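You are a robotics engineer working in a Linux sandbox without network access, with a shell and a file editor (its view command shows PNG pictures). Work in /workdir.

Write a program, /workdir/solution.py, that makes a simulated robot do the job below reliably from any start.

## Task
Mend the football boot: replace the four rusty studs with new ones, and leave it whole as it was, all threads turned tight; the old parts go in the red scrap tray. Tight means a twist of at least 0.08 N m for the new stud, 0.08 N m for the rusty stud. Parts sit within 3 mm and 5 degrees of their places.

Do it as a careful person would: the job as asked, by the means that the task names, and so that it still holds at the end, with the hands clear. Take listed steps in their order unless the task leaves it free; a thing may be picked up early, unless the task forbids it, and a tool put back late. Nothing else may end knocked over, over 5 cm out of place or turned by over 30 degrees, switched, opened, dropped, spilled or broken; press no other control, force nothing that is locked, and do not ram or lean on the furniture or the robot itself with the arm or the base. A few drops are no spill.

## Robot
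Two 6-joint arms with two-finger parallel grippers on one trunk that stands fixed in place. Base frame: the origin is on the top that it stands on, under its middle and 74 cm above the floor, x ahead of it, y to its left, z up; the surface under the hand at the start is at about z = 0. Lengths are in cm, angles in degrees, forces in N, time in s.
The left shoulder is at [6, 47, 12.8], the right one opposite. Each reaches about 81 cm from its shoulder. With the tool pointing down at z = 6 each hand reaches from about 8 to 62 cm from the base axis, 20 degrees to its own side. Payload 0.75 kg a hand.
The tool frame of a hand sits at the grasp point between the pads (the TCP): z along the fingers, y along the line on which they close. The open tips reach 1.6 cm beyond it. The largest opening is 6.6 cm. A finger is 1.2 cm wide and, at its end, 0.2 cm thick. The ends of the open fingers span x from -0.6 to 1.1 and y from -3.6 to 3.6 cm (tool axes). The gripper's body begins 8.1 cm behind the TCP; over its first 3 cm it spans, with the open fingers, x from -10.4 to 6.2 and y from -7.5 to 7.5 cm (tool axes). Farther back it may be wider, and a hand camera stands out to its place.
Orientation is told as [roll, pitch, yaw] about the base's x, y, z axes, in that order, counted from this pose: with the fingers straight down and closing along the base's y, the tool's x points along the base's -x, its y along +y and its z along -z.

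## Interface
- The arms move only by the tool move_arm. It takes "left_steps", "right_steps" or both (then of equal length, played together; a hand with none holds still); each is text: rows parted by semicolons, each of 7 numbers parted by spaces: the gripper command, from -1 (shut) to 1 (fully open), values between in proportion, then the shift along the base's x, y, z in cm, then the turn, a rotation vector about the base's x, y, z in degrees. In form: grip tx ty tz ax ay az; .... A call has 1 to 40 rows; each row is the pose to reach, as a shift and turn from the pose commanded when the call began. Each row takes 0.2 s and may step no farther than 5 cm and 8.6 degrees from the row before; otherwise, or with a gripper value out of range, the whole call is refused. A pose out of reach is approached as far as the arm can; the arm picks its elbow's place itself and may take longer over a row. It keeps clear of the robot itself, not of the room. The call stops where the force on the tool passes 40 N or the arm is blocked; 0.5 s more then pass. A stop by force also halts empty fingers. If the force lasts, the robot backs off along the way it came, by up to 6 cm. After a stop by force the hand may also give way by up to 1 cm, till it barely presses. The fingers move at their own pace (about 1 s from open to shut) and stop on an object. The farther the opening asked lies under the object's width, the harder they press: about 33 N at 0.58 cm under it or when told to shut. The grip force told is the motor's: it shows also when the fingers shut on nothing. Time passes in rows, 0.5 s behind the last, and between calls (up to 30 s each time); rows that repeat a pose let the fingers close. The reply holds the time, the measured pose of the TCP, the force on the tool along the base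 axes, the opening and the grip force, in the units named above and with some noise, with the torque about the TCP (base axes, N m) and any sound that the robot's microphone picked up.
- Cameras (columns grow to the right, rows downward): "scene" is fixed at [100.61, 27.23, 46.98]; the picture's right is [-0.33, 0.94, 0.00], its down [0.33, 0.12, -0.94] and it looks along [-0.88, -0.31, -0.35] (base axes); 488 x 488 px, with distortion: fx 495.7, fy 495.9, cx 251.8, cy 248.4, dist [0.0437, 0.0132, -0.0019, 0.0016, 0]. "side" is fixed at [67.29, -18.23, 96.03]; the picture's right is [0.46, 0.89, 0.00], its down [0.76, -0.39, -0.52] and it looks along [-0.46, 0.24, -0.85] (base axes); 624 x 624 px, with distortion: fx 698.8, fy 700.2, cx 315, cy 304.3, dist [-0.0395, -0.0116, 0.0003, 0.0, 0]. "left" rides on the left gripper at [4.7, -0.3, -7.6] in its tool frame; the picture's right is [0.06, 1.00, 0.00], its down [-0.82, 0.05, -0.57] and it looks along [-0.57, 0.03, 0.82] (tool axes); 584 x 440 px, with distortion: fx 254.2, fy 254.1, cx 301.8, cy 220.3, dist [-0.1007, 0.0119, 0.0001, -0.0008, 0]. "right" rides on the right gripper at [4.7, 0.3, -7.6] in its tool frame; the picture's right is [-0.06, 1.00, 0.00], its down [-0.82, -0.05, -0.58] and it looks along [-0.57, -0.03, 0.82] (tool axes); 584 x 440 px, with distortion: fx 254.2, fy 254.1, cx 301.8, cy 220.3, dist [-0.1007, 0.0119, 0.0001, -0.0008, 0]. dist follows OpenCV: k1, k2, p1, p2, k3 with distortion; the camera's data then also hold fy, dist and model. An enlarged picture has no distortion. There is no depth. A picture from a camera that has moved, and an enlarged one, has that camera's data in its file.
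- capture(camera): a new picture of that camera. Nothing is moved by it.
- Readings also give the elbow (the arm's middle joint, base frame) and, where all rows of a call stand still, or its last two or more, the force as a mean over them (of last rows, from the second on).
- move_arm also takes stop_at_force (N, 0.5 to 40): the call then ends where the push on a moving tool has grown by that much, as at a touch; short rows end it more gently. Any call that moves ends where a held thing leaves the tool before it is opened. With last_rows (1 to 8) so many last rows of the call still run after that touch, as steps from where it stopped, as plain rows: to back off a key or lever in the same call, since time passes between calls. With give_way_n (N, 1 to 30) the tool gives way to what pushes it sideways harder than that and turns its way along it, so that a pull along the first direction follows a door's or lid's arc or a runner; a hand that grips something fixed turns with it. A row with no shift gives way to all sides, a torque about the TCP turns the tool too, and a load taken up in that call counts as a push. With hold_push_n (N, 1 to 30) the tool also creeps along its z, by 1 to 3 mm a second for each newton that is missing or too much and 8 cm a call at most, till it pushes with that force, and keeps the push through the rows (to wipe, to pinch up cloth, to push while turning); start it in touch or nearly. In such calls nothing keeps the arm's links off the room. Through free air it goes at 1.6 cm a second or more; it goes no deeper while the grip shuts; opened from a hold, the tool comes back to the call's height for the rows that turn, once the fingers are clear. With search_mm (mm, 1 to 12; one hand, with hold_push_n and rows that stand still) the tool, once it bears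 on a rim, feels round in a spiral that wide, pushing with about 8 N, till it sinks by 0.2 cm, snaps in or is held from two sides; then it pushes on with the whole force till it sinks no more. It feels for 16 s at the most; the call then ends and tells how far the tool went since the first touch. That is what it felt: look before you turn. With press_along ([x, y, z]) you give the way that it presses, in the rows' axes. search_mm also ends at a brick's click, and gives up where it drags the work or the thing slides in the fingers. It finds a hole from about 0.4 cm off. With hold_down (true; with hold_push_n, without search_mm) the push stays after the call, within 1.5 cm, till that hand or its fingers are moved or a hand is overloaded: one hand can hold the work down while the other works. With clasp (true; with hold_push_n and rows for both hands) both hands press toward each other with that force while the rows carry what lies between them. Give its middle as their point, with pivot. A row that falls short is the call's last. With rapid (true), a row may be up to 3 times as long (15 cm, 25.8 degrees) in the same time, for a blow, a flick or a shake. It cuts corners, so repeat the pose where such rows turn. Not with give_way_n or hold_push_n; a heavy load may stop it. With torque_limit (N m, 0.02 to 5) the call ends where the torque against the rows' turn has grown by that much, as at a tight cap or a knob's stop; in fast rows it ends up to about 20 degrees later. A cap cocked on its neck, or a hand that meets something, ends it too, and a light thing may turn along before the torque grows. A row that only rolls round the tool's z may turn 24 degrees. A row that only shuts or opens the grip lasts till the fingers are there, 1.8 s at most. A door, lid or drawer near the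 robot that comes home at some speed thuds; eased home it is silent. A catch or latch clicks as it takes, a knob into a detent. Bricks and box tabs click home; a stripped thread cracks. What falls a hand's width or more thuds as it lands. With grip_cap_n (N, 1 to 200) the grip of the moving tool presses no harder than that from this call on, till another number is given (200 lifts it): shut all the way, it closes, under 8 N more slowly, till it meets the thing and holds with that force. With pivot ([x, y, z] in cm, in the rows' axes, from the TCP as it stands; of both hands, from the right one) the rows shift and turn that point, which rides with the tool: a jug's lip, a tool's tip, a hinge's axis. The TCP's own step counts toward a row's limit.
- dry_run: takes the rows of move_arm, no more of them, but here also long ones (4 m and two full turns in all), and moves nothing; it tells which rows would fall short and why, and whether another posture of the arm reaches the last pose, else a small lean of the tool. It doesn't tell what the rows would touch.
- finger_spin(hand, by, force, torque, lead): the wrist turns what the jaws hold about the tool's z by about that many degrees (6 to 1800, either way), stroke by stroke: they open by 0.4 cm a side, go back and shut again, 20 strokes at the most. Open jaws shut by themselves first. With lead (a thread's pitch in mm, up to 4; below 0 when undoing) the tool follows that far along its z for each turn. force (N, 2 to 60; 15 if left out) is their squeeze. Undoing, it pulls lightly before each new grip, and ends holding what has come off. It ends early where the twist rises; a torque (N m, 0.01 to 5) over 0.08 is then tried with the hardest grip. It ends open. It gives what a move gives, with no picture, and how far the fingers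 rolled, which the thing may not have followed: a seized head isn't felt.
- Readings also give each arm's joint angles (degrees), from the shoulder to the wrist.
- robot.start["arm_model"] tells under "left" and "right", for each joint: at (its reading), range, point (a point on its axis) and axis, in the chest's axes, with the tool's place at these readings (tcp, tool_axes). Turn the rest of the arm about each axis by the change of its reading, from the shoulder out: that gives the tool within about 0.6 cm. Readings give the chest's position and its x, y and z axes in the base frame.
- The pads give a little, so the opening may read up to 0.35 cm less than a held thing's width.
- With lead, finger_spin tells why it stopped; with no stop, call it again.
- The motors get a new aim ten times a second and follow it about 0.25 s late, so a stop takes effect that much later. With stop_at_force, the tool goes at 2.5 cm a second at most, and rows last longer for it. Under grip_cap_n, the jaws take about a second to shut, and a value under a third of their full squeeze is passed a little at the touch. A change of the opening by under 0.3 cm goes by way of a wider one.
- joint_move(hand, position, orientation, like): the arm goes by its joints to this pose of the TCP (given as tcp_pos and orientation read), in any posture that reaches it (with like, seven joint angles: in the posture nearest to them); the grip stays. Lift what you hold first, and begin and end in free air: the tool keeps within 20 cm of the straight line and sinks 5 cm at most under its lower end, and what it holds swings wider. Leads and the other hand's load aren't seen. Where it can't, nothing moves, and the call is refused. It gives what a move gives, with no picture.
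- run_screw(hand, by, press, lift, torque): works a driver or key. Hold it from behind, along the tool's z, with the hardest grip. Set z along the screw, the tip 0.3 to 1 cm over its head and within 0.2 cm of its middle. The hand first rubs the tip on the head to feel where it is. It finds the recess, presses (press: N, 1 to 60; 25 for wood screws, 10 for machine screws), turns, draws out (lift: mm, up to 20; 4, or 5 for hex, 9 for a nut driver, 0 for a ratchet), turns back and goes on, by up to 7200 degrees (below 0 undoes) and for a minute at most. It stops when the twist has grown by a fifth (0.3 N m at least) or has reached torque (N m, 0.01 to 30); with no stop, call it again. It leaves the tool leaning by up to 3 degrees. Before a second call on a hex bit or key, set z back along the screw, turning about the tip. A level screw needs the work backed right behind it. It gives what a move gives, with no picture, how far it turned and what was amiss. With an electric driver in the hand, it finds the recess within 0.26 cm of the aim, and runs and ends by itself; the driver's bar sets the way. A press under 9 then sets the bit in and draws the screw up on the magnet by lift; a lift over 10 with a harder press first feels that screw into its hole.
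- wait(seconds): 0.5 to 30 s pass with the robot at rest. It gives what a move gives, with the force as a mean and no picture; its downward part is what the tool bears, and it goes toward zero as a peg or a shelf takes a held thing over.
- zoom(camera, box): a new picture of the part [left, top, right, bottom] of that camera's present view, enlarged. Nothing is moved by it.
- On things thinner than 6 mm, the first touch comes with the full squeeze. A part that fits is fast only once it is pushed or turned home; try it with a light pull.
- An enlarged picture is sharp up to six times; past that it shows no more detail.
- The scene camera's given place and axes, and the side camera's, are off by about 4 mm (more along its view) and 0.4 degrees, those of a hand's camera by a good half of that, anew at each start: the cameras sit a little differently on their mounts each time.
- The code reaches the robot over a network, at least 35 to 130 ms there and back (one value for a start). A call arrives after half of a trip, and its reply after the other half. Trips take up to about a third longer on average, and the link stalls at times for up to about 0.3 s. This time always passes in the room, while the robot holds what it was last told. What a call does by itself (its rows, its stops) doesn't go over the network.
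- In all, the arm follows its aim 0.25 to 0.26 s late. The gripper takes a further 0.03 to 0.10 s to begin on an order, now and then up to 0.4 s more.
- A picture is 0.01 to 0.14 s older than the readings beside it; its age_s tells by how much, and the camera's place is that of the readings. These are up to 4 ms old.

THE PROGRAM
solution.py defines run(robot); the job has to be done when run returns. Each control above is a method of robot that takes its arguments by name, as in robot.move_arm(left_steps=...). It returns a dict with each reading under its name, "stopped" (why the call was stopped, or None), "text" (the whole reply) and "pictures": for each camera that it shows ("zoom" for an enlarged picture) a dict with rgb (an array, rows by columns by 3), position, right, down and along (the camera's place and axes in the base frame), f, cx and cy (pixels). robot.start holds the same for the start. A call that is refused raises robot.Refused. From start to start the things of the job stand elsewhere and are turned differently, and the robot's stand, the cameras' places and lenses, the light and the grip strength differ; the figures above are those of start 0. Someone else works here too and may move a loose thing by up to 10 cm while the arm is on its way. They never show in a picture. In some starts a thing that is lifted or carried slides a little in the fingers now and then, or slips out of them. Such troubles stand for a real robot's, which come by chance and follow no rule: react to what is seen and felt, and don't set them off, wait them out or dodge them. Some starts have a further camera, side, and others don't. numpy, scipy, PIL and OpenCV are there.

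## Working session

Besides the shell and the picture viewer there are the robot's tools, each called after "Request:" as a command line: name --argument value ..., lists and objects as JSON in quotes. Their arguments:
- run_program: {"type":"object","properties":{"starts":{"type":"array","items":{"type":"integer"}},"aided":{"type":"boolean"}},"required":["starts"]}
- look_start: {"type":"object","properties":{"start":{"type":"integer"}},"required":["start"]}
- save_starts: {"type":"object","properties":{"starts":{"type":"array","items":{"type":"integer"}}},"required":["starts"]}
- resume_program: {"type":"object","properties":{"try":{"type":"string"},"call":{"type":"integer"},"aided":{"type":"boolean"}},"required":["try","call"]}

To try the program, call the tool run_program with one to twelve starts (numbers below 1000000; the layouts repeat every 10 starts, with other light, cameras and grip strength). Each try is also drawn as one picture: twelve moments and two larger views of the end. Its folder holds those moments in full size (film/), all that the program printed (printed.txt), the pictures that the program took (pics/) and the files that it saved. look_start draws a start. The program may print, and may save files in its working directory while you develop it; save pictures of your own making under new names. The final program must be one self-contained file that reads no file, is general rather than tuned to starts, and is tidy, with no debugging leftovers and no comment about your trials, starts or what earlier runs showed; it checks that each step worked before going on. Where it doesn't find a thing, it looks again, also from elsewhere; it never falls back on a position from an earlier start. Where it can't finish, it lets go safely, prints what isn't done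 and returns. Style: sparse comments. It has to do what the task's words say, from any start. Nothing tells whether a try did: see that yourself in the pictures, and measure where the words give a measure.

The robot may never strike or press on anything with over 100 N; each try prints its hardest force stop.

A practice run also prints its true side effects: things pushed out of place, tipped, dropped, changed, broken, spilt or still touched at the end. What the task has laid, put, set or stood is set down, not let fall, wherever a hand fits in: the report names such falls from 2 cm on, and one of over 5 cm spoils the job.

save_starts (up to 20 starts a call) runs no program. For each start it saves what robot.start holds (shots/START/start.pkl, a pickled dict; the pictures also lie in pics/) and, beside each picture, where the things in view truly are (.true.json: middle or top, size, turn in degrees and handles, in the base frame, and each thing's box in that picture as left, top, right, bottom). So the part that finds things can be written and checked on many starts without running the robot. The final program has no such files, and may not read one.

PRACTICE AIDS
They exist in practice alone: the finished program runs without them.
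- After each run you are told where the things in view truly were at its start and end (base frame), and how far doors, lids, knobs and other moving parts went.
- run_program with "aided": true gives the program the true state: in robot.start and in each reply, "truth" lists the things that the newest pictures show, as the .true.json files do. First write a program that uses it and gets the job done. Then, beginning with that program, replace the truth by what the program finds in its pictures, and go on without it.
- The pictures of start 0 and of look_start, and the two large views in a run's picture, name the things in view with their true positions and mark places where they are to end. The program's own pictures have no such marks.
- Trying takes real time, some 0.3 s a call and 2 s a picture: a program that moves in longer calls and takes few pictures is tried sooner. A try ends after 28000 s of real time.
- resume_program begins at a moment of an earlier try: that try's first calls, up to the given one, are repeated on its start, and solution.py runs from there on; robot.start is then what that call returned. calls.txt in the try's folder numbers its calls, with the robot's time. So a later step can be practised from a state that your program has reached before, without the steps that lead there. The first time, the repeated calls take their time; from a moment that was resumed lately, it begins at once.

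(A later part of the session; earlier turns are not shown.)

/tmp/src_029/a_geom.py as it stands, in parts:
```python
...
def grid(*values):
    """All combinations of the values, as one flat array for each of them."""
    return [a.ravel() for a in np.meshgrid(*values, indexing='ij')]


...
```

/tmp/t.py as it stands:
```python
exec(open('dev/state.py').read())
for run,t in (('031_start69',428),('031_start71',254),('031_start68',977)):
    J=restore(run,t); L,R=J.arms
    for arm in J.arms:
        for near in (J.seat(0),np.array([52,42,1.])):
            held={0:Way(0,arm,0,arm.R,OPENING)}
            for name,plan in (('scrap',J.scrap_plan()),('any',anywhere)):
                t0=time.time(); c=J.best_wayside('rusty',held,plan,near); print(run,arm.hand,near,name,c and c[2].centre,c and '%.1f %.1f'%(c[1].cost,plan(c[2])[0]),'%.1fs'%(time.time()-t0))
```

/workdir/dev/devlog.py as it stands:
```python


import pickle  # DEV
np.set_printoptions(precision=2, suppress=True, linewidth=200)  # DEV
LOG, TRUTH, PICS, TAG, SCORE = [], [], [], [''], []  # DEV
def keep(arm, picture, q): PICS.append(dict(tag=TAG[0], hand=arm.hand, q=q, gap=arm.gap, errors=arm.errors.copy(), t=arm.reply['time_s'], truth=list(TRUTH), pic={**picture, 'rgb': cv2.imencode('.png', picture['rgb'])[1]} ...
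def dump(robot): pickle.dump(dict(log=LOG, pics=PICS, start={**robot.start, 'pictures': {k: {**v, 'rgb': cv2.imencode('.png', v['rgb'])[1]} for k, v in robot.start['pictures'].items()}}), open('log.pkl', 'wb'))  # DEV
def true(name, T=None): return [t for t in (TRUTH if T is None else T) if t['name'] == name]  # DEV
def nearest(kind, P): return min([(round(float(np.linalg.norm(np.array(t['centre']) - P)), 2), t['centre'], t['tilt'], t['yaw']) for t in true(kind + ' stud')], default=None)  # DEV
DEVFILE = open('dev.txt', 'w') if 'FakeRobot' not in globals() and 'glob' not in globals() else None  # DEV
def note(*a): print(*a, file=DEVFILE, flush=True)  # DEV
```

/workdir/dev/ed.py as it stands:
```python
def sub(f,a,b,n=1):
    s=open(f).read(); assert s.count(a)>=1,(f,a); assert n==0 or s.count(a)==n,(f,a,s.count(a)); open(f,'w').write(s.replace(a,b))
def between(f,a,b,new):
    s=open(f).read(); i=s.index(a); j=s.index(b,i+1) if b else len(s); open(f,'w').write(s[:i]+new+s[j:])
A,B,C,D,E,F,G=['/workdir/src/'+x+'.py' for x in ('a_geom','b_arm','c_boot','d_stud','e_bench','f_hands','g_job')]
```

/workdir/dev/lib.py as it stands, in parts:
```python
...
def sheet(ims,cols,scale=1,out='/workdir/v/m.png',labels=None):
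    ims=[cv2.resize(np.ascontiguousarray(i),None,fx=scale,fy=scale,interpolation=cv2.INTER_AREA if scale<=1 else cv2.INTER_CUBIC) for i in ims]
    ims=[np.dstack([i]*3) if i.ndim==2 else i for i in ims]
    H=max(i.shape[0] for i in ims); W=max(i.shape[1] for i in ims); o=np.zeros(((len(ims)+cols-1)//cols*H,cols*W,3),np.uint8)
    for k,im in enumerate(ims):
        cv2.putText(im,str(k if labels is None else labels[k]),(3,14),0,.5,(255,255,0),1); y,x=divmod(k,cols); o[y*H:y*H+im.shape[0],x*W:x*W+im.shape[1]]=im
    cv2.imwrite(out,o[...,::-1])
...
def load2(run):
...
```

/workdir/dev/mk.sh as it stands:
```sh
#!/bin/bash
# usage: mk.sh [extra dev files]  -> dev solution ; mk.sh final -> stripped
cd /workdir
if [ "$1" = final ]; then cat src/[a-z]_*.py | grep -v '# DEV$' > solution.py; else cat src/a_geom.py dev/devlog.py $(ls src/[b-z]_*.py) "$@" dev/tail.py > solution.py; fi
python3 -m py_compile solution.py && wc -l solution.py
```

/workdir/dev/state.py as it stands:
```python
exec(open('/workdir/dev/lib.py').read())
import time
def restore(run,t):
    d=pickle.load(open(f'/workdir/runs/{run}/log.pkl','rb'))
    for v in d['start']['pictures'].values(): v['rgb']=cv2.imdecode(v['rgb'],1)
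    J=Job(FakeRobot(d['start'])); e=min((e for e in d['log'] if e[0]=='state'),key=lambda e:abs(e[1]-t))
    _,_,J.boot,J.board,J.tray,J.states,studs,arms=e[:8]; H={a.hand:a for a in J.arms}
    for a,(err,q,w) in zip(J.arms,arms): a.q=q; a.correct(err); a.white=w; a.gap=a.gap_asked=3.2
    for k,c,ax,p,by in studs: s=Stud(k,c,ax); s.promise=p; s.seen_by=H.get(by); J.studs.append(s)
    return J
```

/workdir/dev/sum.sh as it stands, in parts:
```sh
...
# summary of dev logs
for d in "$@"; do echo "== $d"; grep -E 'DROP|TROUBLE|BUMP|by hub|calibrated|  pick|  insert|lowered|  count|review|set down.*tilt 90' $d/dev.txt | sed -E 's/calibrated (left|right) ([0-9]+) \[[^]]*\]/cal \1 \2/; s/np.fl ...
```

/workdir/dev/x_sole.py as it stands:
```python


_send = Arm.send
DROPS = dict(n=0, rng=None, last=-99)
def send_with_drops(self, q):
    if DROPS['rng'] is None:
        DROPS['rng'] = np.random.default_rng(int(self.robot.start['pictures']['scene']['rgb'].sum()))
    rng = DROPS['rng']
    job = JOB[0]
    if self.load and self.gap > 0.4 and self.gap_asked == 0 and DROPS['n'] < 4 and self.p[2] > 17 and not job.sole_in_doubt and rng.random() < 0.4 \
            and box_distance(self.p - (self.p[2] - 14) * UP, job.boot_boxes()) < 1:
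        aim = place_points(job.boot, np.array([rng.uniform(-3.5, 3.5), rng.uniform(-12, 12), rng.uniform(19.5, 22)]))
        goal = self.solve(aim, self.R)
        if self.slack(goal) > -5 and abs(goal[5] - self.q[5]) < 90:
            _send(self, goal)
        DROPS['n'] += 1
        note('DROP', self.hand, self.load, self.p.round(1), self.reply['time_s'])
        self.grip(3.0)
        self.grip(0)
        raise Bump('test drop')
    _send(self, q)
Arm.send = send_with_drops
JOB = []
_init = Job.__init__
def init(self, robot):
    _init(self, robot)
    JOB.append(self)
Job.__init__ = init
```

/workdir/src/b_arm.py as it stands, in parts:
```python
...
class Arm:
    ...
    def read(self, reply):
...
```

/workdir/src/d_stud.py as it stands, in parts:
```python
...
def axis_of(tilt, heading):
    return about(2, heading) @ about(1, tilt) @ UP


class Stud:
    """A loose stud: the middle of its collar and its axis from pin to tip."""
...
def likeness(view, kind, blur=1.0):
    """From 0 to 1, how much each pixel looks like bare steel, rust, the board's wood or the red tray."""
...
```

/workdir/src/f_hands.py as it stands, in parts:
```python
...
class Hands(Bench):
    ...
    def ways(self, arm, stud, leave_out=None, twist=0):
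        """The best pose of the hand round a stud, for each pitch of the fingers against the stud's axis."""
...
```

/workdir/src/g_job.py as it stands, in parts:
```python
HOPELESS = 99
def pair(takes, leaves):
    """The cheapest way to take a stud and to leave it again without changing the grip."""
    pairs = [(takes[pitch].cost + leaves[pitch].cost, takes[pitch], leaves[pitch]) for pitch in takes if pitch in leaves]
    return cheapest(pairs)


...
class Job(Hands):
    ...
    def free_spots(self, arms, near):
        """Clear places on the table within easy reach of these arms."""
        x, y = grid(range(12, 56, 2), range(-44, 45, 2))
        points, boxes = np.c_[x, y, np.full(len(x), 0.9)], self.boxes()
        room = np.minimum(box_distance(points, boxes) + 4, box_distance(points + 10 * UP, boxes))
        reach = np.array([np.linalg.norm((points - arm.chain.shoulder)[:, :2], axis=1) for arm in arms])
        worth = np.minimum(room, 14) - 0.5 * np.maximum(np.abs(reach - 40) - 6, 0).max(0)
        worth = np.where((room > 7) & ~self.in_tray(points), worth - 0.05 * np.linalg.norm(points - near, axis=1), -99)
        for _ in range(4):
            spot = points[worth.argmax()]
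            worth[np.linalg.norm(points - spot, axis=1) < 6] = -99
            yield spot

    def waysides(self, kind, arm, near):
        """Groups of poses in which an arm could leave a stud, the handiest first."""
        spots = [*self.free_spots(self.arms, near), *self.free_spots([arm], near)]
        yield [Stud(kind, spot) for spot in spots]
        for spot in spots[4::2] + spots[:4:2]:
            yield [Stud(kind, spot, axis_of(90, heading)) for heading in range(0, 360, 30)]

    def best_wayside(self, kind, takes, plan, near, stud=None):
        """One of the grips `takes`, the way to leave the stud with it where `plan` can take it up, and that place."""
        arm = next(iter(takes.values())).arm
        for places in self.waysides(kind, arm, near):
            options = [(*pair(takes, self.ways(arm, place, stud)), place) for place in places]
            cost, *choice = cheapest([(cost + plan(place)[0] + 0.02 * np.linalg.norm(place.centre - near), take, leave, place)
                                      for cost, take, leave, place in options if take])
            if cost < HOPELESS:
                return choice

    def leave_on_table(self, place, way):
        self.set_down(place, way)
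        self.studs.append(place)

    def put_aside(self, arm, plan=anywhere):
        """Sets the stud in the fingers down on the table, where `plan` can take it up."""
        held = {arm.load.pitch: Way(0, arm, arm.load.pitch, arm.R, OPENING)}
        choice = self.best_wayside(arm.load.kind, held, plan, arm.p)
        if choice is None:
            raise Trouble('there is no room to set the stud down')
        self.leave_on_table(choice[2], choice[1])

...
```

```bash
cd /workdir && cat > /tmp/e6.py <<'EOF'
exec(open('dev/ed.py').read())
between(G,"    def waysides","    def leave_on_table",'''    def wayside(self, kind, takes, plan, near, stud=None):
        """One of the grips `takes`, a way to leave the stud with it where `plan` can take it up, and that place."""
        arm = next(iter(takes.values())).arm
        spots = [*self.free_spots(self.arms, near), *self.free_spots([arm], near)]
        spots = spots if plan is not anywhere else spots[4:] + spots[:4]
        places = [Stud(kind, spot) for spot in spots]
        places += [Stud(kind, spot, axis_of(90, heading)) for spot in spots[::-2] for heading in range(0, 360, 30)]
        least, best = HOPELESS, None
        for tried, place in enumerate(places, 1):
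            cost, take, leave = pair(takes, self.ways(arm, place, stud))
            cost += plan(place)[0] + place.tilt / 30 if take else 0
            if cost < least:
                least, best = cost, (take, leave, place)
            if least < tried:
                break
        return best

''')
sub(G,"        spots = spots if plan is not anywhere else spots[4:] + spots[:4]\n","")
sub(G,"spots = [*self.free_spots(self.arms, near), *self.free_spots([arm], near)]","spots = [spot for both in zip(self.free_spots([arm], near), self.free_spots(self.arms, near)) for spot in both]")
sub(G,"for spot in spots[::-2] for heading","for spot in spots[:4] for heading")
sub(G,"self.best_wayside","self.wayside",0)
EOF
python3 /tmp/e6.py; sed -i 's/best_wayside/wayside/' /tmp/t.py; python3 /tmp/t.py; dev/mk.sh dev/x_sole.py; sed -i "s/if self.load and self.gap > 0.4 and self.gap_asked == 0 and DROPS/if self.load and (self.load.kind == 'new' or DROPS['n'] < 1) and self.gap > 0.4 and self.gap_asked == 0 and DROPS/; s/rng.uniform(-3.5, 3.5)/rng.uniform(-5.5, 5.5)/; s/DROPS\['n'\] < 4/DROPS['n'] < 5/" dev/x_sole.py; dev/mk.sh dev/x_sole.py
```

```text
031_start69 left [29.14  9.96 14.44] scrap [16.   0.   0.9] 0.3 0.4 2.9s
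031_start69 left [29.14  9.96 14.44] any [14.  14.   0.9] 0.0 0.0 0.7s
031_start69 left [52. 42.  1.] scrap [16.   0.   0.9] 0.3 0.4 2.5s
031_start69 left [52. 42.  1.] any [50.  32.   0.9] 0.0 0.0 0.4s
031_start69 right [29.14  9.96 14.44] scrap [ 50.  -40.    0.9] 0.0 0.1 0.7s
031_start69 right [29.14  9.96 14.44] any [ 50.  -40.    0.9] 0.0 0.0 0.2s
031_start69 right [52. 42.  1.] scrap [ 50.  -40.    0.9] 0.0 0.1 0.7s
031_start69 right [52. 42.  1.] any [ 50.  -40.    0.9] 0.0 0.0 0.2s
031_start71 left [35.11 14.9  14.44] scrap [18.   2.   0.9] 0.0 0.0 1.8s
031_start71 left [35.11 14.9  14.44] any [18.   2.   0.9] 0.0 0.0 0.7s
031_start71 left [52. 42.  1.] scrap [18.   0.   0.9] 0.0 0.0 2.1s
031_start71 left [52. 42.  1.] any [52.  44.   0.9] 0.0 0.0 0.3s
031_start71 right [35.11 14.9  14.44] scrap [ 20.  -12.    0.9] 0.0 0.1 2.1s
031_start71 right [35.11 14.9  14.44] any [ 20.  -12.    0.9] 0.0 0.0 0.7s
031_start71 right [52. 42.  1.] scrap [ 20.  -12.    0.9] 0.0 0.1 2.0s
031_start71 right [52. 42.  1.] any [ 20.  -12.    0.9] 0.0 0.0 0.7s
031_start68 left [30.09  9.87 14.5 ] scrap [16.   0.   0.9] 0.1 0.1 2.5s
031_start68 left [30.09  9.87 14.5 ] any [50.  42.   0.9] 0.0 0.0 0.3s
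031_start68 left [52. 42.  1.] scrap [16.   0.   0.9] 0.1 0.1 2.5s
031_start68 left [52. 42.  1.] any [50.  42.   0.9] 0.0 0.0 0.3s
031_start68 right [30.09  9.87 14.5 ] scrap [ 52.  -42.    0.9] 0.0 0.0 0.6s
031_start68 right [30.09  9.87 14.5 ] any [ 52.  -42.    0.9] 0.0 0.0 0.2s
031_start68 right [52. 42.  1.] scrap [ 52.  -42.    0.9] 0.0 0.0 0.5s
031_start68 right [52. 42.  1.] any [ 52.  -42.    0.9] 0.0 0.0 0.2s
1843 solution.py
1843 solution.py
```

```bash
cd /workdir && cat > /tmp/e7.py <<'EOF'
exec(open('dev/ed.py').read())
sub(G,"zip(self.free_spots([arm], near), self.free_spots(self.arms, near))","zip(self.free_spots(self.arms, near), self.free_spots([arm], near))")
sub(G,"grid(range(12, 56, 2), range(-44, 45, 2))","grid(range(12, 51, 2), range(-40, 41, 2))")
sub(G,"worth = np.minimum(room, 14) -","worth = np.minimum(room, 12) -")
EOF
python3 /tmp/e7.py; python3 /tmp/t.py | awk 'NR%3==1'; dev/mk.sh dev/x_sole.py
```

```text
031_start69 left [29.14  9.96 14.44] scrap [16.   0.   0.9] 0.3 0.4 2.0s
031_start69 left [52. 42.  1.] any [16.   0.   0.9] 0.3 0.0 0.7s
031_start69 right [52. 42.  1.] scrap [16.   0.   0.9] 0.3 0.4 2.0s
031_start71 left [35.11 14.9  14.44] any [18.   0.   0.9] 0.0 0.0 0.6s
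031_start71 right [35.11 14.9  14.44] scrap [18.   0.   0.9] 0.0 0.0 1.8s
031_start71 right [52. 42.  1.] any [18.   0.   0.9] 0.0 0.0 0.6s
031_start68 left [52. 42.  1.] scrap [16.   0.   0.9] 0.1 0.1 2.1s
031_start68 right [30.09  9.87 14.5 ] any [16.   0.   0.9] 0.1 0.0 0.7s
1843 solution.py
```

Request:
run_program --starts '[72,73,74,75]' --aided true

```text
start 72: the program ran to its end; ended at 4060 s after 3461 calls; force stops 0; side effects: fb stud5 on the floor; picture: runs/032_start72/film.png
truly, at the start (base frame, cm): new stud middle [39.2, 30.2, 1.1], turned -97.0 degrees; new stud middle [34.4, 9.8, 15.1], turned -90.0 degrees; new stud middle [44.8, 3.6, 1.1], turned 134.0 degrees; new stud middle [43.1, 24.1, 1.1], turned 146.0 degrees; new stud middle [29.0, -8.2, 15.1], turned -90.0 degrees; new stud middle [35.2, 39.8, 1.1], turned -97.0 degrees; rusty stud middle [29.8, 9.8, 14.9], turned -90.0 degrees; rusty stud middle [28.8, -2.6, 14.9], turned -90.0 degrees; rusty stud middle [35.5, -2.6, 14.9], turned -90.0 degrees; rusty stud middle [34.9, -8.2, 14.9], turned -90.0 degrees; scrap top [28.7, -24.5, 0.4], turned -89.0 degrees; football boot middle [32.0, -0.7, 7.3], turned -90.0 degrees; red scrap tray middle [28.7, -24.5, 1.2], turned -89.0 degrees; stud board middle [31.0, 27.8, 0.9], turned -90.0 degrees
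truly, at the end (base frame, cm): new stud middle [28.7, -2.6, 15.1], turned -77.0 degrees; new stud middle [34.3, 9.8, 15.1], turned -90.0 degrees; new stud middle [15.9, 9.7, 0.9], turned -31.0 degrees; new stud middle [47.6, 32.1, 0.9], turned 154.0 degrees; new stud middle [28.9, -8.2, 15.1], turned -90.0 degrees; new stud middle [99.7, 20.9, -73.1], turned 129.0 degrees; rusty stud middle [28.8, -25.8, 1.3], turned 98.0 degrees; rusty stud middle [28.8, -22.9, 1.3], turned 179.0 degrees; rusty stud middle [28.9, -28.5, 1.3], turned -17.0 degrees; rusty stud middle [28.6, -20.3, 1.3], turned -30.0 degrees; scrap top [28.9, -24.3, 0.4], turned -89.0 degrees; football boot middle [31.9, -0.7, 7.3], turned -90.0 degrees; stud board middle [31.0, 27.8, 0.9], turned -90.0 degrees; red scrap tray middle [28.9, -24.3, 1.2], turned -89.0 degrees
Calibrate an arm. Not yet: the pictures of the boot do not agree.
Unscrew a rusty stud. Not yet: test drop.
Set a new stud into an empty socket. Not yet: the stud is no longer where it was seen.
Set a new stud into an empty socket. Not yet: test drop.
Set a new stud into an empty socket. Not yet: test drop.
Take a fallen stud off the sole. Not yet: the fingers missed the collar.
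Take a fallen stud off the sole. Not yet: the fingers missed the collar.
Set a new stud into an empty socket. Not yet: test drop.
Set a new stud into an empty socket. Not yet: test drop.
Set a new stud into an empty socket. Not yet: no clear way for the right arm.
Set a new stud into an empty socket. Not yet: no clear way for the right arm.
Set a new stud into an empty socket. Not yet: no clear way for the right arm.
Set a new stud into an empty socket. Not yet: no clear way for the right arm.
Set a new stud into an empty socket. Not yet: no clear way for the right arm.
Set a new stud into an empty socket. Not yet: no clear way for the right arm.
Set a new stud into an empty socket. Not yet: no clear way for the right arm.
Set a new stud into an empty socket. Not yet: no clear way for the right arm.
Not done: Set a new stud into an empty socket.

start 73: the program ran to its end; ended at 1903 s after 1496 calls; force stops 0; side effects: none; picture: runs/032_start73/film.png
truly, at the start (base frame, cm): new stud middle [39.2, 40.7, 1.1], turned -119.0 degrees; new stud middle [34.3, 9.8, 15.1], turned -90.0 degrees; new stud middle [35.5, 17.2, 1.1], turned 30.0 degrees; new stud middle [39.0, 18.4, 1.1], turned -176.0 degrees; new stud middle [29.0, -8.2, 15.1], turned -90.0 degrees; new stud middle [44.3, -6.2, 1.1], turned -15.0 degrees; rusty stud middle [29.7, 9.8, 14.9], turned -90.0 degrees; rusty stud middle [28.8, -2.6, 14.9], turned -90.0 degrees; rusty stud middle [35.5, -2.6, 14.9], turned -90.0 degrees; rusty stud middle [34.9, -8.2, 14.9], turned -90.0 degrees; scrap top [28.4, -26.9, 0.4], turned -79.0 degrees; football boot middle [32.0, -0.7, 7.3], turned -90.0 degrees; stud board middle [31.0, 27.8, 0.9], turned -90.0 degrees; red scrap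 tray middle [28.4, -26.9, 1.2], turned -79.0 degrees
truly, at the end (base frame, cm): new stud middle [29.7, 9.9, 15.1], turned -18.0 degrees; new stud middle [34.3, 9.8, 15.1], turned -90.0 degrees; new stud middle [28.7, -2.5, 15.1], turned 147.0 degrees; new stud middle [34.8, -8.2, 15.1], turned 122.0 degrees; new stud middle [28.9, -8.1, 15.1], turned -90.0 degrees; new stud middle [35.4, -2.6, 15.1], turned 145.0 degrees; rusty stud middle [28.2, -28.8, 1.2], turned -9.0 degrees; rusty stud middle [27.9, -26.2, 1.2], turned 7.0 degrees; rusty stud middle [28.0, -32.7, 1.2], turned -10.0 degrees; rusty stud middle [27.8, -23.5, 1.2], turned 180.0 degrees; scrap top [28.0, -28.2, 0.4], turned -80.0 degrees; red scrap tray middle [28.0, -28.2, 1.2], turned -80.0 degrees; stud board middle [31.0, 27.8, 0.9], turned -90.0 degrees
Unscrew a rusty stud. Not yet: test drop.
Set a new stud into an empty socket. Not yet: test drop.
Set a new stud into an empty socket. Not yet: the stud has slipped out of the fingers.
Set a new stud into an empty socket. Not yet: test drop.
Take a fallen stud off the sole. Not yet: the fingers missed the collar.
Set a new stud into an empty socket. Not yet: the stud has slipped out of the fingers.
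Set a new stud into an empty socket. Not yet: the fingers missed the collar.
Set a new stud into an empty socket. Not yet: the stud is no longer where it was seen.
The boot is mended.

start 74: the program ran to its end; ended at 2446 s after 2068 calls; force stops 0; side effects: none; picture: runs/032_start74/film.png
truly, at the start (base frame, cm): new stud middle [43.9, 28.6, 1.1], turned 97.0 degrees; new stud middle [39.3, 14.8, 15.1], turned -90.0 degrees; new stud middle [42.7, 19.5, 0.9], turned -151.0 degrees; new stud middle [26.4, 28.6, 0.9], turned 91.0 degrees; new stud middle [34.0, -3.2, 15.1], turned -90.0 degrees; new stud middle [48.5, 24.6, 1.1], turned -2.0 degrees; rusty stud middle [34.7, 14.8, 14.9], turned -90.0 degrees; rusty stud middle [33.8, 2.4, 14.9], turned -90.0 degrees; rusty stud middle [40.5, 2.4, 14.9], turned -90.0 degrees; rusty stud middle [39.9, -3.2, 14.9], turned -90.0 degrees; scrap top [39.9, -25.2, 0.4], turned -87.0 degrees; football boot middle [37.0, 4.3, 7.3], turned -90.0 degrees; stud board middle [36.0, 32.8, 0.9], turned -90.0 degrees; red scrap tray middle [39.9, -25.2, 1.2], turned -87.0 degrees
truly, at the end (base frame, cm): new stud middle [34.7, 14.8, 15.1], turned 59.0 degrees; new stud middle [39.3, 14.8, 15.1], turned -90.0 degrees; new stud middle [33.8, 2.4, 15.1], turned -63.0 degrees; new stud middle [39.9, -3.2, 15.1], turned 5.0 degrees; new stud middle [34.0, -3.2, 15.1], turned -90.0 degrees; new stud middle [1.7, 7.2, 0.6], turned 160.0 degrees; rusty stud middle [40.0, -27.0, 1.3], turned -114.0 degrees; rusty stud middle [39.8, -24.2, 1.3], turned -106.0 degrees; rusty stud middle [40.2, -29.9, 1.3], turned 139.0 degrees; rusty stud middle [39.8, -21.0, 1.3], turned 166.0 degrees; scrap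 top [40.3, -25.4, 0.4], turned -87.0 degrees; stud board middle [35.9, 32.8, 0.9], turned -90.0 degrees; red scrap tray middle [40.3, -25.4, 1.2], turned -87.0 degrees
Unscrew a rusty stud. Not yet: test drop.
Set a new stud into an empty socket. Not yet: test drop.
Set a new stud into an empty socket. Not yet: the stud has slipped out of the fingers.
Set a new stud into an empty socket. Not yet: the stud is no longer where it was seen.
Set a new stud into an empty socket. Not yet: the stud has slipped out of the fingers.
Set a new stud into an empty socket. Not yet: the stud has slipped out of the fingers.
Set a new stud into an empty socket. Not yet: no loose new stud is to be seen.
Set a new stud into an empty socket. Not yet: no loose new stud is to be seen.
Set a new stud into an empty socket. Not yet: no loose new stud is to be seen.
Set a new stud into an empty socket. Not yet: no loose new stud is to be seen.
Set a new stud into an empty socket. Not yet: no loose new stud is to be seen.
Set a new stud into an empty socket. Not yet: no loose new stud is to be seen.
Set a new stud into an empty socket. Not yet: no loose new stud is to be seen.
Set a new stud into an empty socket. Not yet: no loose new stud is to be seen.
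Not done: Set a new stud into an empty socket.

start 75: the program crashed; ended at 631 s after 491 calls; force stops 0; side effects: none; picture: runs/032_start75/film.png
truly, at the start (base frame, cm): new stud middle [37.0, 41.4, 1.1], turned -39.0 degrees; new stud middle [34.4, 9.8, 15.1], turned -90.0 degrees; new stud middle [18.7, 33.1, 1.1], turned 178.0 degrees; new stud middle [50.0, 26.2, 0.9], turned 169.0 degrees; new stud middle [29.0, -8.2, 15.1], turned -90.0 degrees; new stud middle [43.5, 5.3, 1.1], turned -18.0 degrees; rusty stud middle [29.8, 9.8, 14.9], turned -90.0 degrees; rusty stud middle [28.8, -2.6, 14.9], turned -90.0 degrees; rusty stud middle [35.5, -2.6, 14.9], turned -90.0 degrees; rusty stud middle [34.9, -8.2, 14.9], turned -90.0 degrees; scrap top [35.5, -29.8, 0.4], turned -97.0 degrees; football boot middle [32.0, -0.7, 7.3], turned -90.0 degrees; red scrap tray middle [35.5, -29.8, 1.2], turned -97.0 degrees; stud board middle [41.0, 29.2, 0.9], turned -95.0 degrees
truly, at the end (base frame, cm): new stud middle [37.0, 41.4, 1.1], turned -39.0 degrees; new stud middle [34.4, 9.8, 15.1], turned -90.0 degrees; new stud middle [18.7, 33.1, 1.1], turned 178.0 degrees; new stud middle [50.0, 26.2, 0.9], turned 169.0 degrees; new stud middle [29.0, -8.2, 15.1], turned -90.0 degrees; new stud middle [42.7, -0.4, 0.9], turned -6.0 degrees; rusty stud middle [35.2, -31.2, 1.3], turned -139.0 degrees; rusty stud middle [35.7, -28.3, 1.3], turned -79.0 degrees; rusty stud middle [35.1, -33.8, 1.3], turned -17.0 degrees; rusty stud middle [36.3, -25.5, 1.3], turned 164.0 degrees; scrap top [35.6, -29.7, 0.4], turned -97.0 degrees; football boot middle [32.0, -0.7, 7.3], turned -90.0 degrees; red scrap tray middle [35.6, -29.7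, 1.2], turned -97.0 degrees; stud board middle [41.0, 29.2, 0.9], turned -95.0 degrees
/robot_link.py", line 74, in <module>
  File "solution.py", line 1841, in run
    _run(robot)
    ~~~~^^^^^^^
  File "solution.py", line 1804, in run
    job.work()
    ~~~~~~~~^^
  File "solution.py", line 1784, in work
    step[0](*step[1:])
    ~~~~~~~^^^^^^^^^^^
  File "solution.py", line 1706, in fit
    studs = self.inspected('new', count)
  File "solution.py", line 1572, in inspected
    found = self.inspect_known(kind, count)
  File "solution.py", line 1588, in inspect_known
    self.inspect(arm, stud)
    ~~~~~~~~~~~~^^^^^^^^^^^
  File "solution.py", line 1204, in inspect
    fit = fit_stud(views, stud.kind, np.r_[stud.centre[:2], 0.9])
  File "solution.py", line 777, in fit_stud
    fits.append(best_pose(views, kind, lambda x: (x[:3], axis_of(tilt, 100 * x[3]), 0),
                ~~~~~~~~~^^^^^^^^^^^^^^^^^^^^^^^^^^^^^^^^^^^^^^^^^^^^^^^^^^^^^^^^^^^^^^
                          np.r_[centre, heading / 100], [0.15, 0.15, 0.3, 0.1]))
                          ^^^^^^^^^^^^^^^^^^^^^^^^^^^^^^^^^^^^^^^^^^^^^^^^^^^^^
  File "solution.py", line 751, in best_pose
    result = minimize(cost, start, method='Nelder-Mead', options=dict(initial_simplex=simplex, xatol=0.01, fatol=1e-3))
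    res = _minimize_neldermead(fun, x0, args, callback, bounds=bounds,
                               **options)
    fxr = func(xr)
    fx = function(np.copy(x), *(wrapper_args + args))
  File "solution.py", line 748, in cost
    return penalty - stud_score(views, kind, centre, axis)[0]
                     ~~~~~~~~~~^^^^^^^^^^^^^^^^^^^^^^^^^^^
  File "solution.py", line 731, in stud_score
    seen, free = sample(view.evidence, view.project(world)).T
                 ~~~~~~^^^^^^^^^^^^^^^^^^^^^^^^^^^^^^^^^^^^
  File "solution.py", line 464, in sample
    values = cv2.remap(image, grid, None, cv2.INTER_LINEAR)
cv2.error: OpenCV(4.12.0) /io/opencv/modules/imgproc/src/imgwarp.cpp:1703: error: (-215:Assertion failed) !_map1.empty() in function 'remap'
```

```bash
cd /workdir; tail -4 runs/032_start75/dev.txt | sed -E 's/np.float64//g; s/array//g' | cut -c1-400; echo; sed -E 's/np.float64//g; s/array//g' runs/032_start72/dev.txt | grep -v "hold\|pull\|  tray\|  seat\|stroke\|twist\|stock\|costs" | awk '/STEP fit/{f=1} f' | head -120 | cut -c1-215
```

```text
  inspect left new [40.87  1.94  3.98] tilt 0 0 match 0.00 [(-0.0, 0), (-0.0, 33), (-0.0, 33), (-0.0, 90)] (4.28, [42.7, -0.4, 0.9], 90, -6.0)
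  inspect left new [18.23 33.76  1.01] tilt 0 0 match 0.74 [(0.82, 0), (0.61, 33), (0.55, 33), (0.54, 111)] (0.82, [18.7, 33.1, 1.1], 0, 178.0)
  inspect left new [49.67 26.91  0.91] tilt 111 -153 match 1.03 [(1.36, 111), (1.21, 90), (0.99, 90), (0.98, 33)] (0.78, [50.0, 26.2, 0.9], 111, 169.0)
  inspect left new [36.56 42.02  0.93] tilt 0 0 match 0.76 [(0.83, 0), (0.72, 33), (0.66, 111), (0.6, 33)] (0.78, [37.0, 41.4, 1.1], 0, -39.0)

STEP fit [4] 658.2
  inspect left new [43.52  2.86  0.9 ] tilt 0 0 match 0.75 [(0.76, 0), (0.66, 111), (0.62, 33), (0.56, 33)] (1.49, [44.8, 3.6, 1.1], 0, 134.0)
  inspect left new [41.78 23.39  0.77] tilt 0 0 match 0.76 [(0.82, 0), (0.69, 111), (0.68, 33), (0.61, 33)] (1.53, [43.1, 24.1, 1.1], 0, 146.0)
  inspect left new [33.87 39.07  0.79] tilt 0 0 match 0.73 [(0.78, 0), (0.7, 111), (0.68, 33), (0.65, 33)] (1.55, [35.2, 39.8, 1.1], 0, -97.0)
  inspect left new [37.89 29.48  0.78] tilt 0 0 match 0.79 [(0.86, 0), (0.67, 33), (0.62, 33), (0.59, 111)] (1.53, [39.2, 30.2, 1.1], 0, -97.0)
  pick left new pitch 0 lean 0 cost 0.3 3.2 shift [ 0.12 -0.06  0.  ] match -1.00 (7.39, [39.2, 30.2, 1.1], 0, -97.0)
TROUBLE the stud is no longer where it was seen
STEP fit [4] 714.8
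  inspect left new [45.77 21.05  4.59] tilt 0 0 match 0.00 [(-0.0, 0), (-0.0, 33), (-0.0, 33), (-0.0, 90)] (11.79, [39.2, 30.2, 1.1], 0, -97.0)
  inspect left new [46.33 31.56  0.87] tilt 111 -122 match 1.02 [(1.3, 111), (1.11, 90), (0.93, 33), (0.88, 180)] (1.38, [47.6, 32.1, 0.9], 112, 154.0)
  pick left new pitch 0 lean 0 cost 0.3 3.2 shift [-0.    0.05  0.  ] match 0.83 (1.51, [39.2, 30.2, 1.1], 0, -97.0)
     gap 1.6 [0.03 0.02 0.09] 32.7
DROP left Load(kind='new', pitch=np.int64(0)) [36.6  9.5 19.1] 776.5
TROUBLE test drop
STEP clear_sole [] 781.6
  fallen []  []
STEP fit [4] 798.6
  inspect right new [ 28.81 -12.58   1.9 ] tilt 33 38 match 0.95 [(1.29, 33), (1.29, 90), (1.28, 33), (1.28, 90)] (13.91, [29.0, -8.2, 15.1], 0, -90.0)
  inspect left new [36.66  9.37  2.5 ] tilt 0 0 match 0.89 [(1.05, 0), (0.97, 111), (0.97, 111), (0.96, 33)] (1.52, [38.0, 10.1, 2.6], 0, -76.0)
  pick left new pitch -5 lean 5 cost 0.9 3.2 shift [0.01 0.05 0.  ] match 0.80 (1.52, [35.2, 39.8, 1.1], 0, -97.0)
     gap 1.63 [0.06 0.04 0.06] 32.9
  insert 2 left pitch -5 cost 0.5 elbow 31 shift [-0.93 -0.87  0.  ] 0.92 [31.76 -0.57 -0.04  0.08  0.07 -0.12] stud off (([0.77, 0.88, 0.3 ]), 1)
DROP left Load(kind='new', pitch=np.int64(-5)) [30.8  8.1 19.2] 879.7
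TROUBLE test drop
STEP clear_sole [] 884.8
  fallen [('new', ([33.87, -2.58, 14.93]), (7.43, [29.0, -8.2, 15.1], 0, -90.0)), ('new', ([30.57,  7.52, 14.93]), (1.73, [31.6, 8.9, 15.0], 32, 95.0))] [('peak', 0.65), ('peak', 0.31)] [('new stud', [31.6, 8.9, 15.
     gap 0.0 [-0.04  0.01 -0.04] 24.1
TROUBLE the fingers missed the collar
STEP clear_sole [] 915.8
  fallen [('new', ([29.29,  9.08, 14.93]), (2.32, [31.6, 8.9, 15.0], 32, 95.0))] [('peak', 0.28)] [('new stud', [31.6, 8.9, 15.0])]
     gap 0.0 [0.02 0.03 0.05] 25.9
TROUBLE the fingers missed the collar
STEP clear_sole [] 946.1
  fallen [('new', ([29.57,  7.33, 14.93]), (1.85, [31.0, 8.5, 15.0], 33, 111.0))] [('peak', 0.29)] [('new stud', [31.0, 8.5, 15.0])]
     gap 1.83 [ 0.01 -0.    0.16] 33.2
  set down left [16.   0.   0.9] tilt 0 lean 0 [0.04 0.01 0.15] 1.83 987.7
STEP clear_sole [] 990.4
  fallen []  []
STEP fit [4] 1008.5
       by hub left [  77.   47.   40.    2.  109. -161.] [  72.   14.  105.   12.   43. -140.] False False
       by hub left [  72.   14.  105.   13.   43. -140.] [75. 27. 82.  5. 70. 77.] False False
  inspect left new [15.63  0.42  0.93] tilt 33 -155 match 0.95 [(1.08, 33), (1.01, 90), (0.95, 90), (0.91, 33)] (1.44, [16.9, 1.1, 1.0], 33, 158.0)
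  pick left new pitch 25 lean 8 cost 1.4 3.2 shift [0.02 0.07 0.  ] match 0.79 (1.39, [16.9, 1.1, 1.0], 33, 158.0)
     gap 1.62 [-0.04 -0.01  0.01] 32.9
  insert 3 left pitch 25 cost 1.7 elbow 61 shift [-0.98 -0.82  0.  ] 0.86 [31.76 -0.57 -0.04  0.08  0.07 -0.12] stud off (([ 0.51, -0.95,  0.29]), 0)
DROP left Load(kind='new', pitch=np.int64(25)) [35.1  7.5 19.2] 1058.5
TROUBLE test drop
STEP clear_sole [] 1063.6
  fallen []  []
STEP fit [4] 1079.2
  inspect right new [ 36.15 -10.72   4.98] tilt 111 23 match 0.79 [(1.09, 111), (1.09, 111), (1.08, 90), (0.97, 33)] (12.64, [29.0, -8.2, 15.1], 0, -90.0)
  inspect left new [43.56  2.86  0.94] tilt 0 0 match 0.72 [(0.74, 0), (0.67, 111), (0.67, 111), (0.64, 33)] (1.45, [44.8, 3.6, 1.1], 0, 134.0)
  pick left new pitch 25 lean 25 cost 2.9 3.2 shift [-0.1   0.04  0.  ] match 0.82 (1.52, [44.8, 3.6, 1.1], 0, 134.0)
     gap 1.65 [0.08 0.07 0.09] 32.5
       refused left [36. 55. 37. 30. 90. 82.] [  68.   11.   52.  -15.   86. -127.] 1.65
       followed [-0.2  2.3  0.3  0.5  0.2  0.2]
  insert 3 left pitch 25 cost 1.8 elbow 61 shift [-1.   -0.85  0.  ] 0.85 [31.76 -0.57 -0.04  0.08  0.07 -0.12] stud off (([ 0.64, -0.94,  0.58]), 2)
       refused left [ 56.  39.  40.   5.  89. -75.] [56. 35. 40.  5. 89. 60.] 1.65
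       followed [ 0.   2.9 -0.1  0.   0.3 -0.4]
DROP left Load(kind='new', pitch=np.int64(25)) [29.1  8.1 20. ] 1181.4
TROUBLE test drop
STEP clear_sole [] 1186.6
  fallen []  []
STEP fit [4] 1201.7
  inspect left new [14.54  9.14  1.22] tilt 111 -87 match 1.00 [(1.21, 111), (0.99, 90), (0.82, 33), (0.8, 33)] (1.51, [15.9, 9.7, 0.9], 112, -31.0)
  inspect left new [14.52  9.18  1.16] tilt 111 -88 match 1.03 [(1.0, 111), (0.72, 90), (0.57, 33), (0.55, 33)] (1.5, [15.9, 9.7, 0.9], 112, -31.0)
  inspect left new [37.12  9.93  3.77] tilt 111 -116 match 0.64 [(0.32, 111), (0.3, 33), (0.28, 111), (0.25, 0)] (1.47, [38.0, 10.1, 2.6], 0, -76.0)
  pick left new pitch -35 lean 35 cost 3.5 3.2 shift [-0.03  0.    0.  ] match 1.28 (1.55, [38.0, 10.1, 2.6], 0, -76.0)
     gap 1.62 [-0.06  0.04  0.06] 32.9
  insert 2 left pitch -35 cost 2.5 elbow 93 shift [-0.85 -1.    0.  ] 0.90 [31.76 -0.57 -0.04  0.08  0.07 -0.12] stud off (([0.35, 1.16, 0.05]), 1)
  insert 2 left pitch -35 cost 2.5 elbow 92 shift [-0.02  0.05  0.  ] 0.82 [30.79 -1.36  0.06 -0.43  1.29  0.24] stud off (([ 0.18, -0.02,  0.22]), 1)
     lowered 0 0 [-0.01 -0.01  0.09] 1.62 9.5
STEP finish [2] 1330.3
STEP fit [3] 1408.5
  inspect right new [33.87 -8.68  2.22] tilt 90 -98 match 0.81 [(0.72, 90), (0.66, 33), (0.63, 90), (0.6, 180)] (13.82, [28.9, -8.2, 15.1], 0, -90.0)
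  inspect left new [14.54  9.16  1.23] tilt 111 -86 match 0.99 [(1.27, 111), (1.04, 90), (0.84, 33), (0.84, 33)] (1.5, [15.9, 9.7, 0.9], 112, -31.0)
       by hub right [ 82.  50.  42.  -1.  88. -71.] [80. 31. 78.  4. 53. 46.] False False
       by hub right [80. 30. 78.  4. 53. 46.] [81. 50. 41. -0. 88. 79.] False False
  inspect right new [15.69  9.95  1.01] tilt 111 -88 match 0.98 [(1.38, 111), (1.21, 90), (1.04, 33), (1.02, 90)] (0.34, [15.9, 9.7, 0.9], 112, -31.0)
STEP fit [3] 1510.5
  inspect left new [14.59  9.21  1.13] tilt 111 -84 match 0.98 [(0.96, 111), (0.68, 90), (0.66, 33), (0.55, 33)] (1.42, [15.9, 9.7, 0.9], 112, -31.0)
  inspect left new [14.52  9.18  1.15] tilt 111 -88 match 1.02 [(0.99, 111), (0.71, 90), (0.6, 33), (0.56, 33)] (1.5, [15.9, 9.7, 0.9], 112, -31.0)
       by hub right [  81.   50.   41.   -0.   88. -163.] [ 81.  50.  41.  -0.  88. -73.] False False
       by hub right [ 82.  50.  41.  -0.  89. -73.] [81. 50. 41. -0. 88. 77.] False False
  inspect right new [15.69  9.96  0.96] tilt 111 -88 match 0.98 [(1.11, 111), (0.85, 90), (0.71, 111), (0.7, 33)] (0.33, [15.9, 9.7, 0.9], 112, -31.0)
STEP fit [3] 1619.8
  inspect left new [14.54  9.19  1.34] tilt 111 -88 match 1.02 [(0.91, 111), (0.61, 90), (0.5, 33), (0.5, 33)] (1.52, [15.9, 9.7, 0.9], 112, -31.0)
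  inspect left new [14.49  9.19  1.2 ] tilt 111 -89 match 0.99 [(1.13, 111), (0.92, 90), (0.77, 33), (0.7, 111)] (1.53, [15.9, 9.7, 0.9], 112, -31.0)
       by hub right [ 82.  50.  41.  -0.  88. -35.] [82. 50. 41. -0. 88. 85.] False False
       by hub right [82. 50. 42. -0. 88. 85.] [ 82.  50.  41.  -0.  88. 145.] False False
  inspect right new [15.72  9.95  0.98] tilt 111 -86 match 0.96 [(1.07, 111), (0.83, 90), (0.73, 33), (0.62, 111)] (0.32, [15.9, 9.7, 0.9], 112, -31.0)
STEP fit [3] 1727.8
  inspect left new [14.55  9.18  1.28] tilt 111 -87 match 1.05 [(0.93, 111), (0.64, 90), (0.56, 33), (0.5, 33)] (1.49, [15.9, 9.7, 0.9], 112, -31.0)
  inspect left new [14.57  9.18  1.26] tilt 111 -86 match 1.02 [(1.01, 111), (0.73, 90), (0.6, 33), (0.56, 33)] (1.47, [15.9, 9.7, 0.9], 112, -31.0)
       by hub right [81. 50. 41. -0. 88. 30.] [ 81.  51.  31.  -0.  97. 150.] False False
  inspect right new [15.64  9.93  0.99] tilt 111 -89 match 0.98 [(1.17, 111), (0.92, 90), (0.77, 33), (0.72, 90)] (0.36, [15.9, 9.7, 0.9], 112, -31.0)
STEP fit [3] 1826.9
       by hub left [  74.   11.  106.    5.   61. -124.] [ 69.  -6. 123.  13.  45. -43.] False False
  inspect left new [14.55  9.16  1.28] tilt 111 -88 match 0.99 [(1.01, 111), (0.82, 90), (0.62, 33), (0.61, 33)] (1.5, [15.9, 9.7, 0.9], 112, -31.0)
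  inspect left new [14.54  9.19  1.17] tilt 111 -90 match 0.97 [(1.19, 111), (0.96, 90), (0.8, 33), (0.79, 33)] (1.48, [15.9, 9.7, 0.9], 112, -31.0)
       by hub right [81. 50. 41. -0. 88. 63.] [ 81.  51.  32.  -0.  97. 153.] False False
  inspect right new [15.67  9.95  1.03] tilt 111 -88 match 0.97 [(1.11, 111), (0.84, 90), (0.73, 111), (0.7, 33)] (0.36, [15.9, 9.7, 0.9], 112, -31.0)
STEP fit [3] 1932.8
  inspect left new [14.54  9.18  1.2 ] tilt 111 -87 match 1.04 [(1.08, 111), (0.79, 90), (0.71, 33), (0.63, 33)] (1.49, [15.9, 9.7, 0.9], 112, -31.0)
       by hub left [  72.   10.  108.    5.   61. -135.] [ 68.  -1. 126.  15.  38.  63.] False False
  inspect left new [14.5   9.14  1.25] tilt 111 -89 match 0.96 [(1.25, 111), (1.02, 90), (0.87, 33), (0.76, 33)] (1.55, [15.9, 9.7, 0.9], 112, -31.0)
       by hub right [ 82.  50.  41.  -0.  88. -70.] [80. 31. 78.  4. 53. 47.] False False
       by hub right [80. 30. 78.  4. 53. 47.] [81. 50. 41. -0. 88. 80.] False False
  inspect right new [15.7   9.94  1.04] tilt 111 -88 match 0.96 [(1.36, 111), (1.2, 90), (1.03, 33), (0.94, 180)] (0.34, [15.9, 9.7, 0.9], 112, -31.0)
STEP fit [3] 2047.3
       by hub left [  74.   11.  106.    5.   61. -125.] [ 70.  -6. 123.  13.  45. -44.] False False
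  inspect left new [14.53  9.17  1.34] tilt 111 -87 match 1.00 [(1.03, 111), (0.83, 90), (0.63, 33), (0.62, 33)] (1.53, [15.9, 9.7, 0.9], 112, -31.0)
  inspect right new [33.75 -9.47  2.63] tilt 90 -95 match 0.80 [(0.56, 90), (0.52, 33), (0.51, 90), (0.5, 111)] (13.44, [28.9, -8.2, 15.1], 0, -90.0)
  inspect left new [14.49  9.18  1.25] tilt 111 -90 match 0.99 [(1.13, 111), (0.92, 90), (0.76, 33), (0.7, 111)] (1.54, [15.9, 9.7, 0.9], 112, -31.0)
       by hub right [ 82.  50.  41.  -0.  88. -35.] [81. 50. 41. -0. 88. 85.] False False
       by hub right [82. 50. 41. -0. 89. 85.] [ 81.  50.  41.  -0.  88. 145.] False False
  inspect right new [15.74  9.97  1.05] tilt 111 -86 match 0.93 [(1.05, 111), (0.82, 90), (0.72, 33), (0.63, 111)] (0.34, [15.9, 9.7, 0.9], 112, -31.0)
STEP fit [3] 2172.8
  inspect left new [14.49  9.17  1.27] tilt 111 -90 match 1.01 [(1.22, 111), (1.04, 90), (0.85, 33), (0.83, 180)] (1.55, [15.9, 9.7, 0.9], 112, -31.0)
  inspect right new [ 36.22 -10.22   3.23] tilt 111 87 match 0.92 [(0.84, 111), (0.79, 111), (0.71, 33), (0.6, 90)] (14.09, [28.9, -8.2, 15.1], 0, -90.0)
```

```bash
cd /workdir && head -14 runs/032_start72/dev.txt | cut -c1-260; cat > /tmp/t.py <<'EOF'
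exec(open('dev/lib.py').read())
d,arms,V=load2('032_start72'); S=[v for v in V if v.tag=='stud']; L=[l for l in open('runs/032_start72/dev.txt') if l.startswith('  inspect')]
ims=[];lab=[];n=0
for k,l in enumerate(L):
    if ' right new' in l and ' -' in l[20:38] and n<3 or ('36.66' in l):
        n+=1
        for v in S[3*k:3*k+3]: ims+=[v.rgb,(likeness(v,'new')*255).astype(np.uint8)]; lab+=[l[19:42],'']
sheet(ims,6,0.5,labels=lab)
EOF
python3 /tmp/t.py
```

```text
STEP learn ['right'] 0.0
  find boot right 0.84 (array([31.79, -0.24,  0.36,  0.51, -0.3 , -3.66]), np.float64(1.0))
calibrated right 11 [-0.05 -0.34  0.13  0.15  0.74 -3.7   0.08  0.15 -0.1   0.38  0.19  0.06 -0.06 -0.05 -0.04] [31.76 -0.57  0.    0.    0.   -0.06] 0.7998806692406788 ['rusty', 'new', 'rusty', 'rusty', 'new', 'rusty']
STEP look_round ['right'] 33.2
  stock None [ 28.55 -24.3    1.5 ] [('new', array([44.58,  4.24]), np.float64(1.2))]
STEP learn ['left'] 50.8
  find boot left 1.00 (array([30.78, -1.42,  1.79, -4.13,  1.01, -0.06]), np.float64(1.0))
TROUBLE the pictures of the boot do not agree
STEP learn ['left'] 86.5
  find boot left 0.97 (array([33.61, -1.5 ,  3.91, -5.84,  0.82,  3.57]), np.float64(1.0))
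calibrated left 11 [ 1.62  0.54  0.14 -5.11  0.19  0.04 -0.01 -0.02  0.22 -0.21 -0.04  0.33 -0.15 -0.09  0.01] [31.76 -0.38  0.    0.    0.    0.33] 1.4779751688641207 ['rusty', 'new', 'rusty', 'rusty', 'new', 'rusty']
STEP look_round ['left'] 122.4
  stock [29.6 27.   1.5] [ 28.55 -24.3    1.5 ] [('new', array([41.86, 23.46]), np.float64(1.75)), ('new', array([43.65,  2.81]), np.float64(2.4)), ('new', array([33.83, 39.13]), np.float64(1.4)), ('new', array([37.83, 29.51]), np.float64(1.2))]
STEP remove [0] 141.7
```

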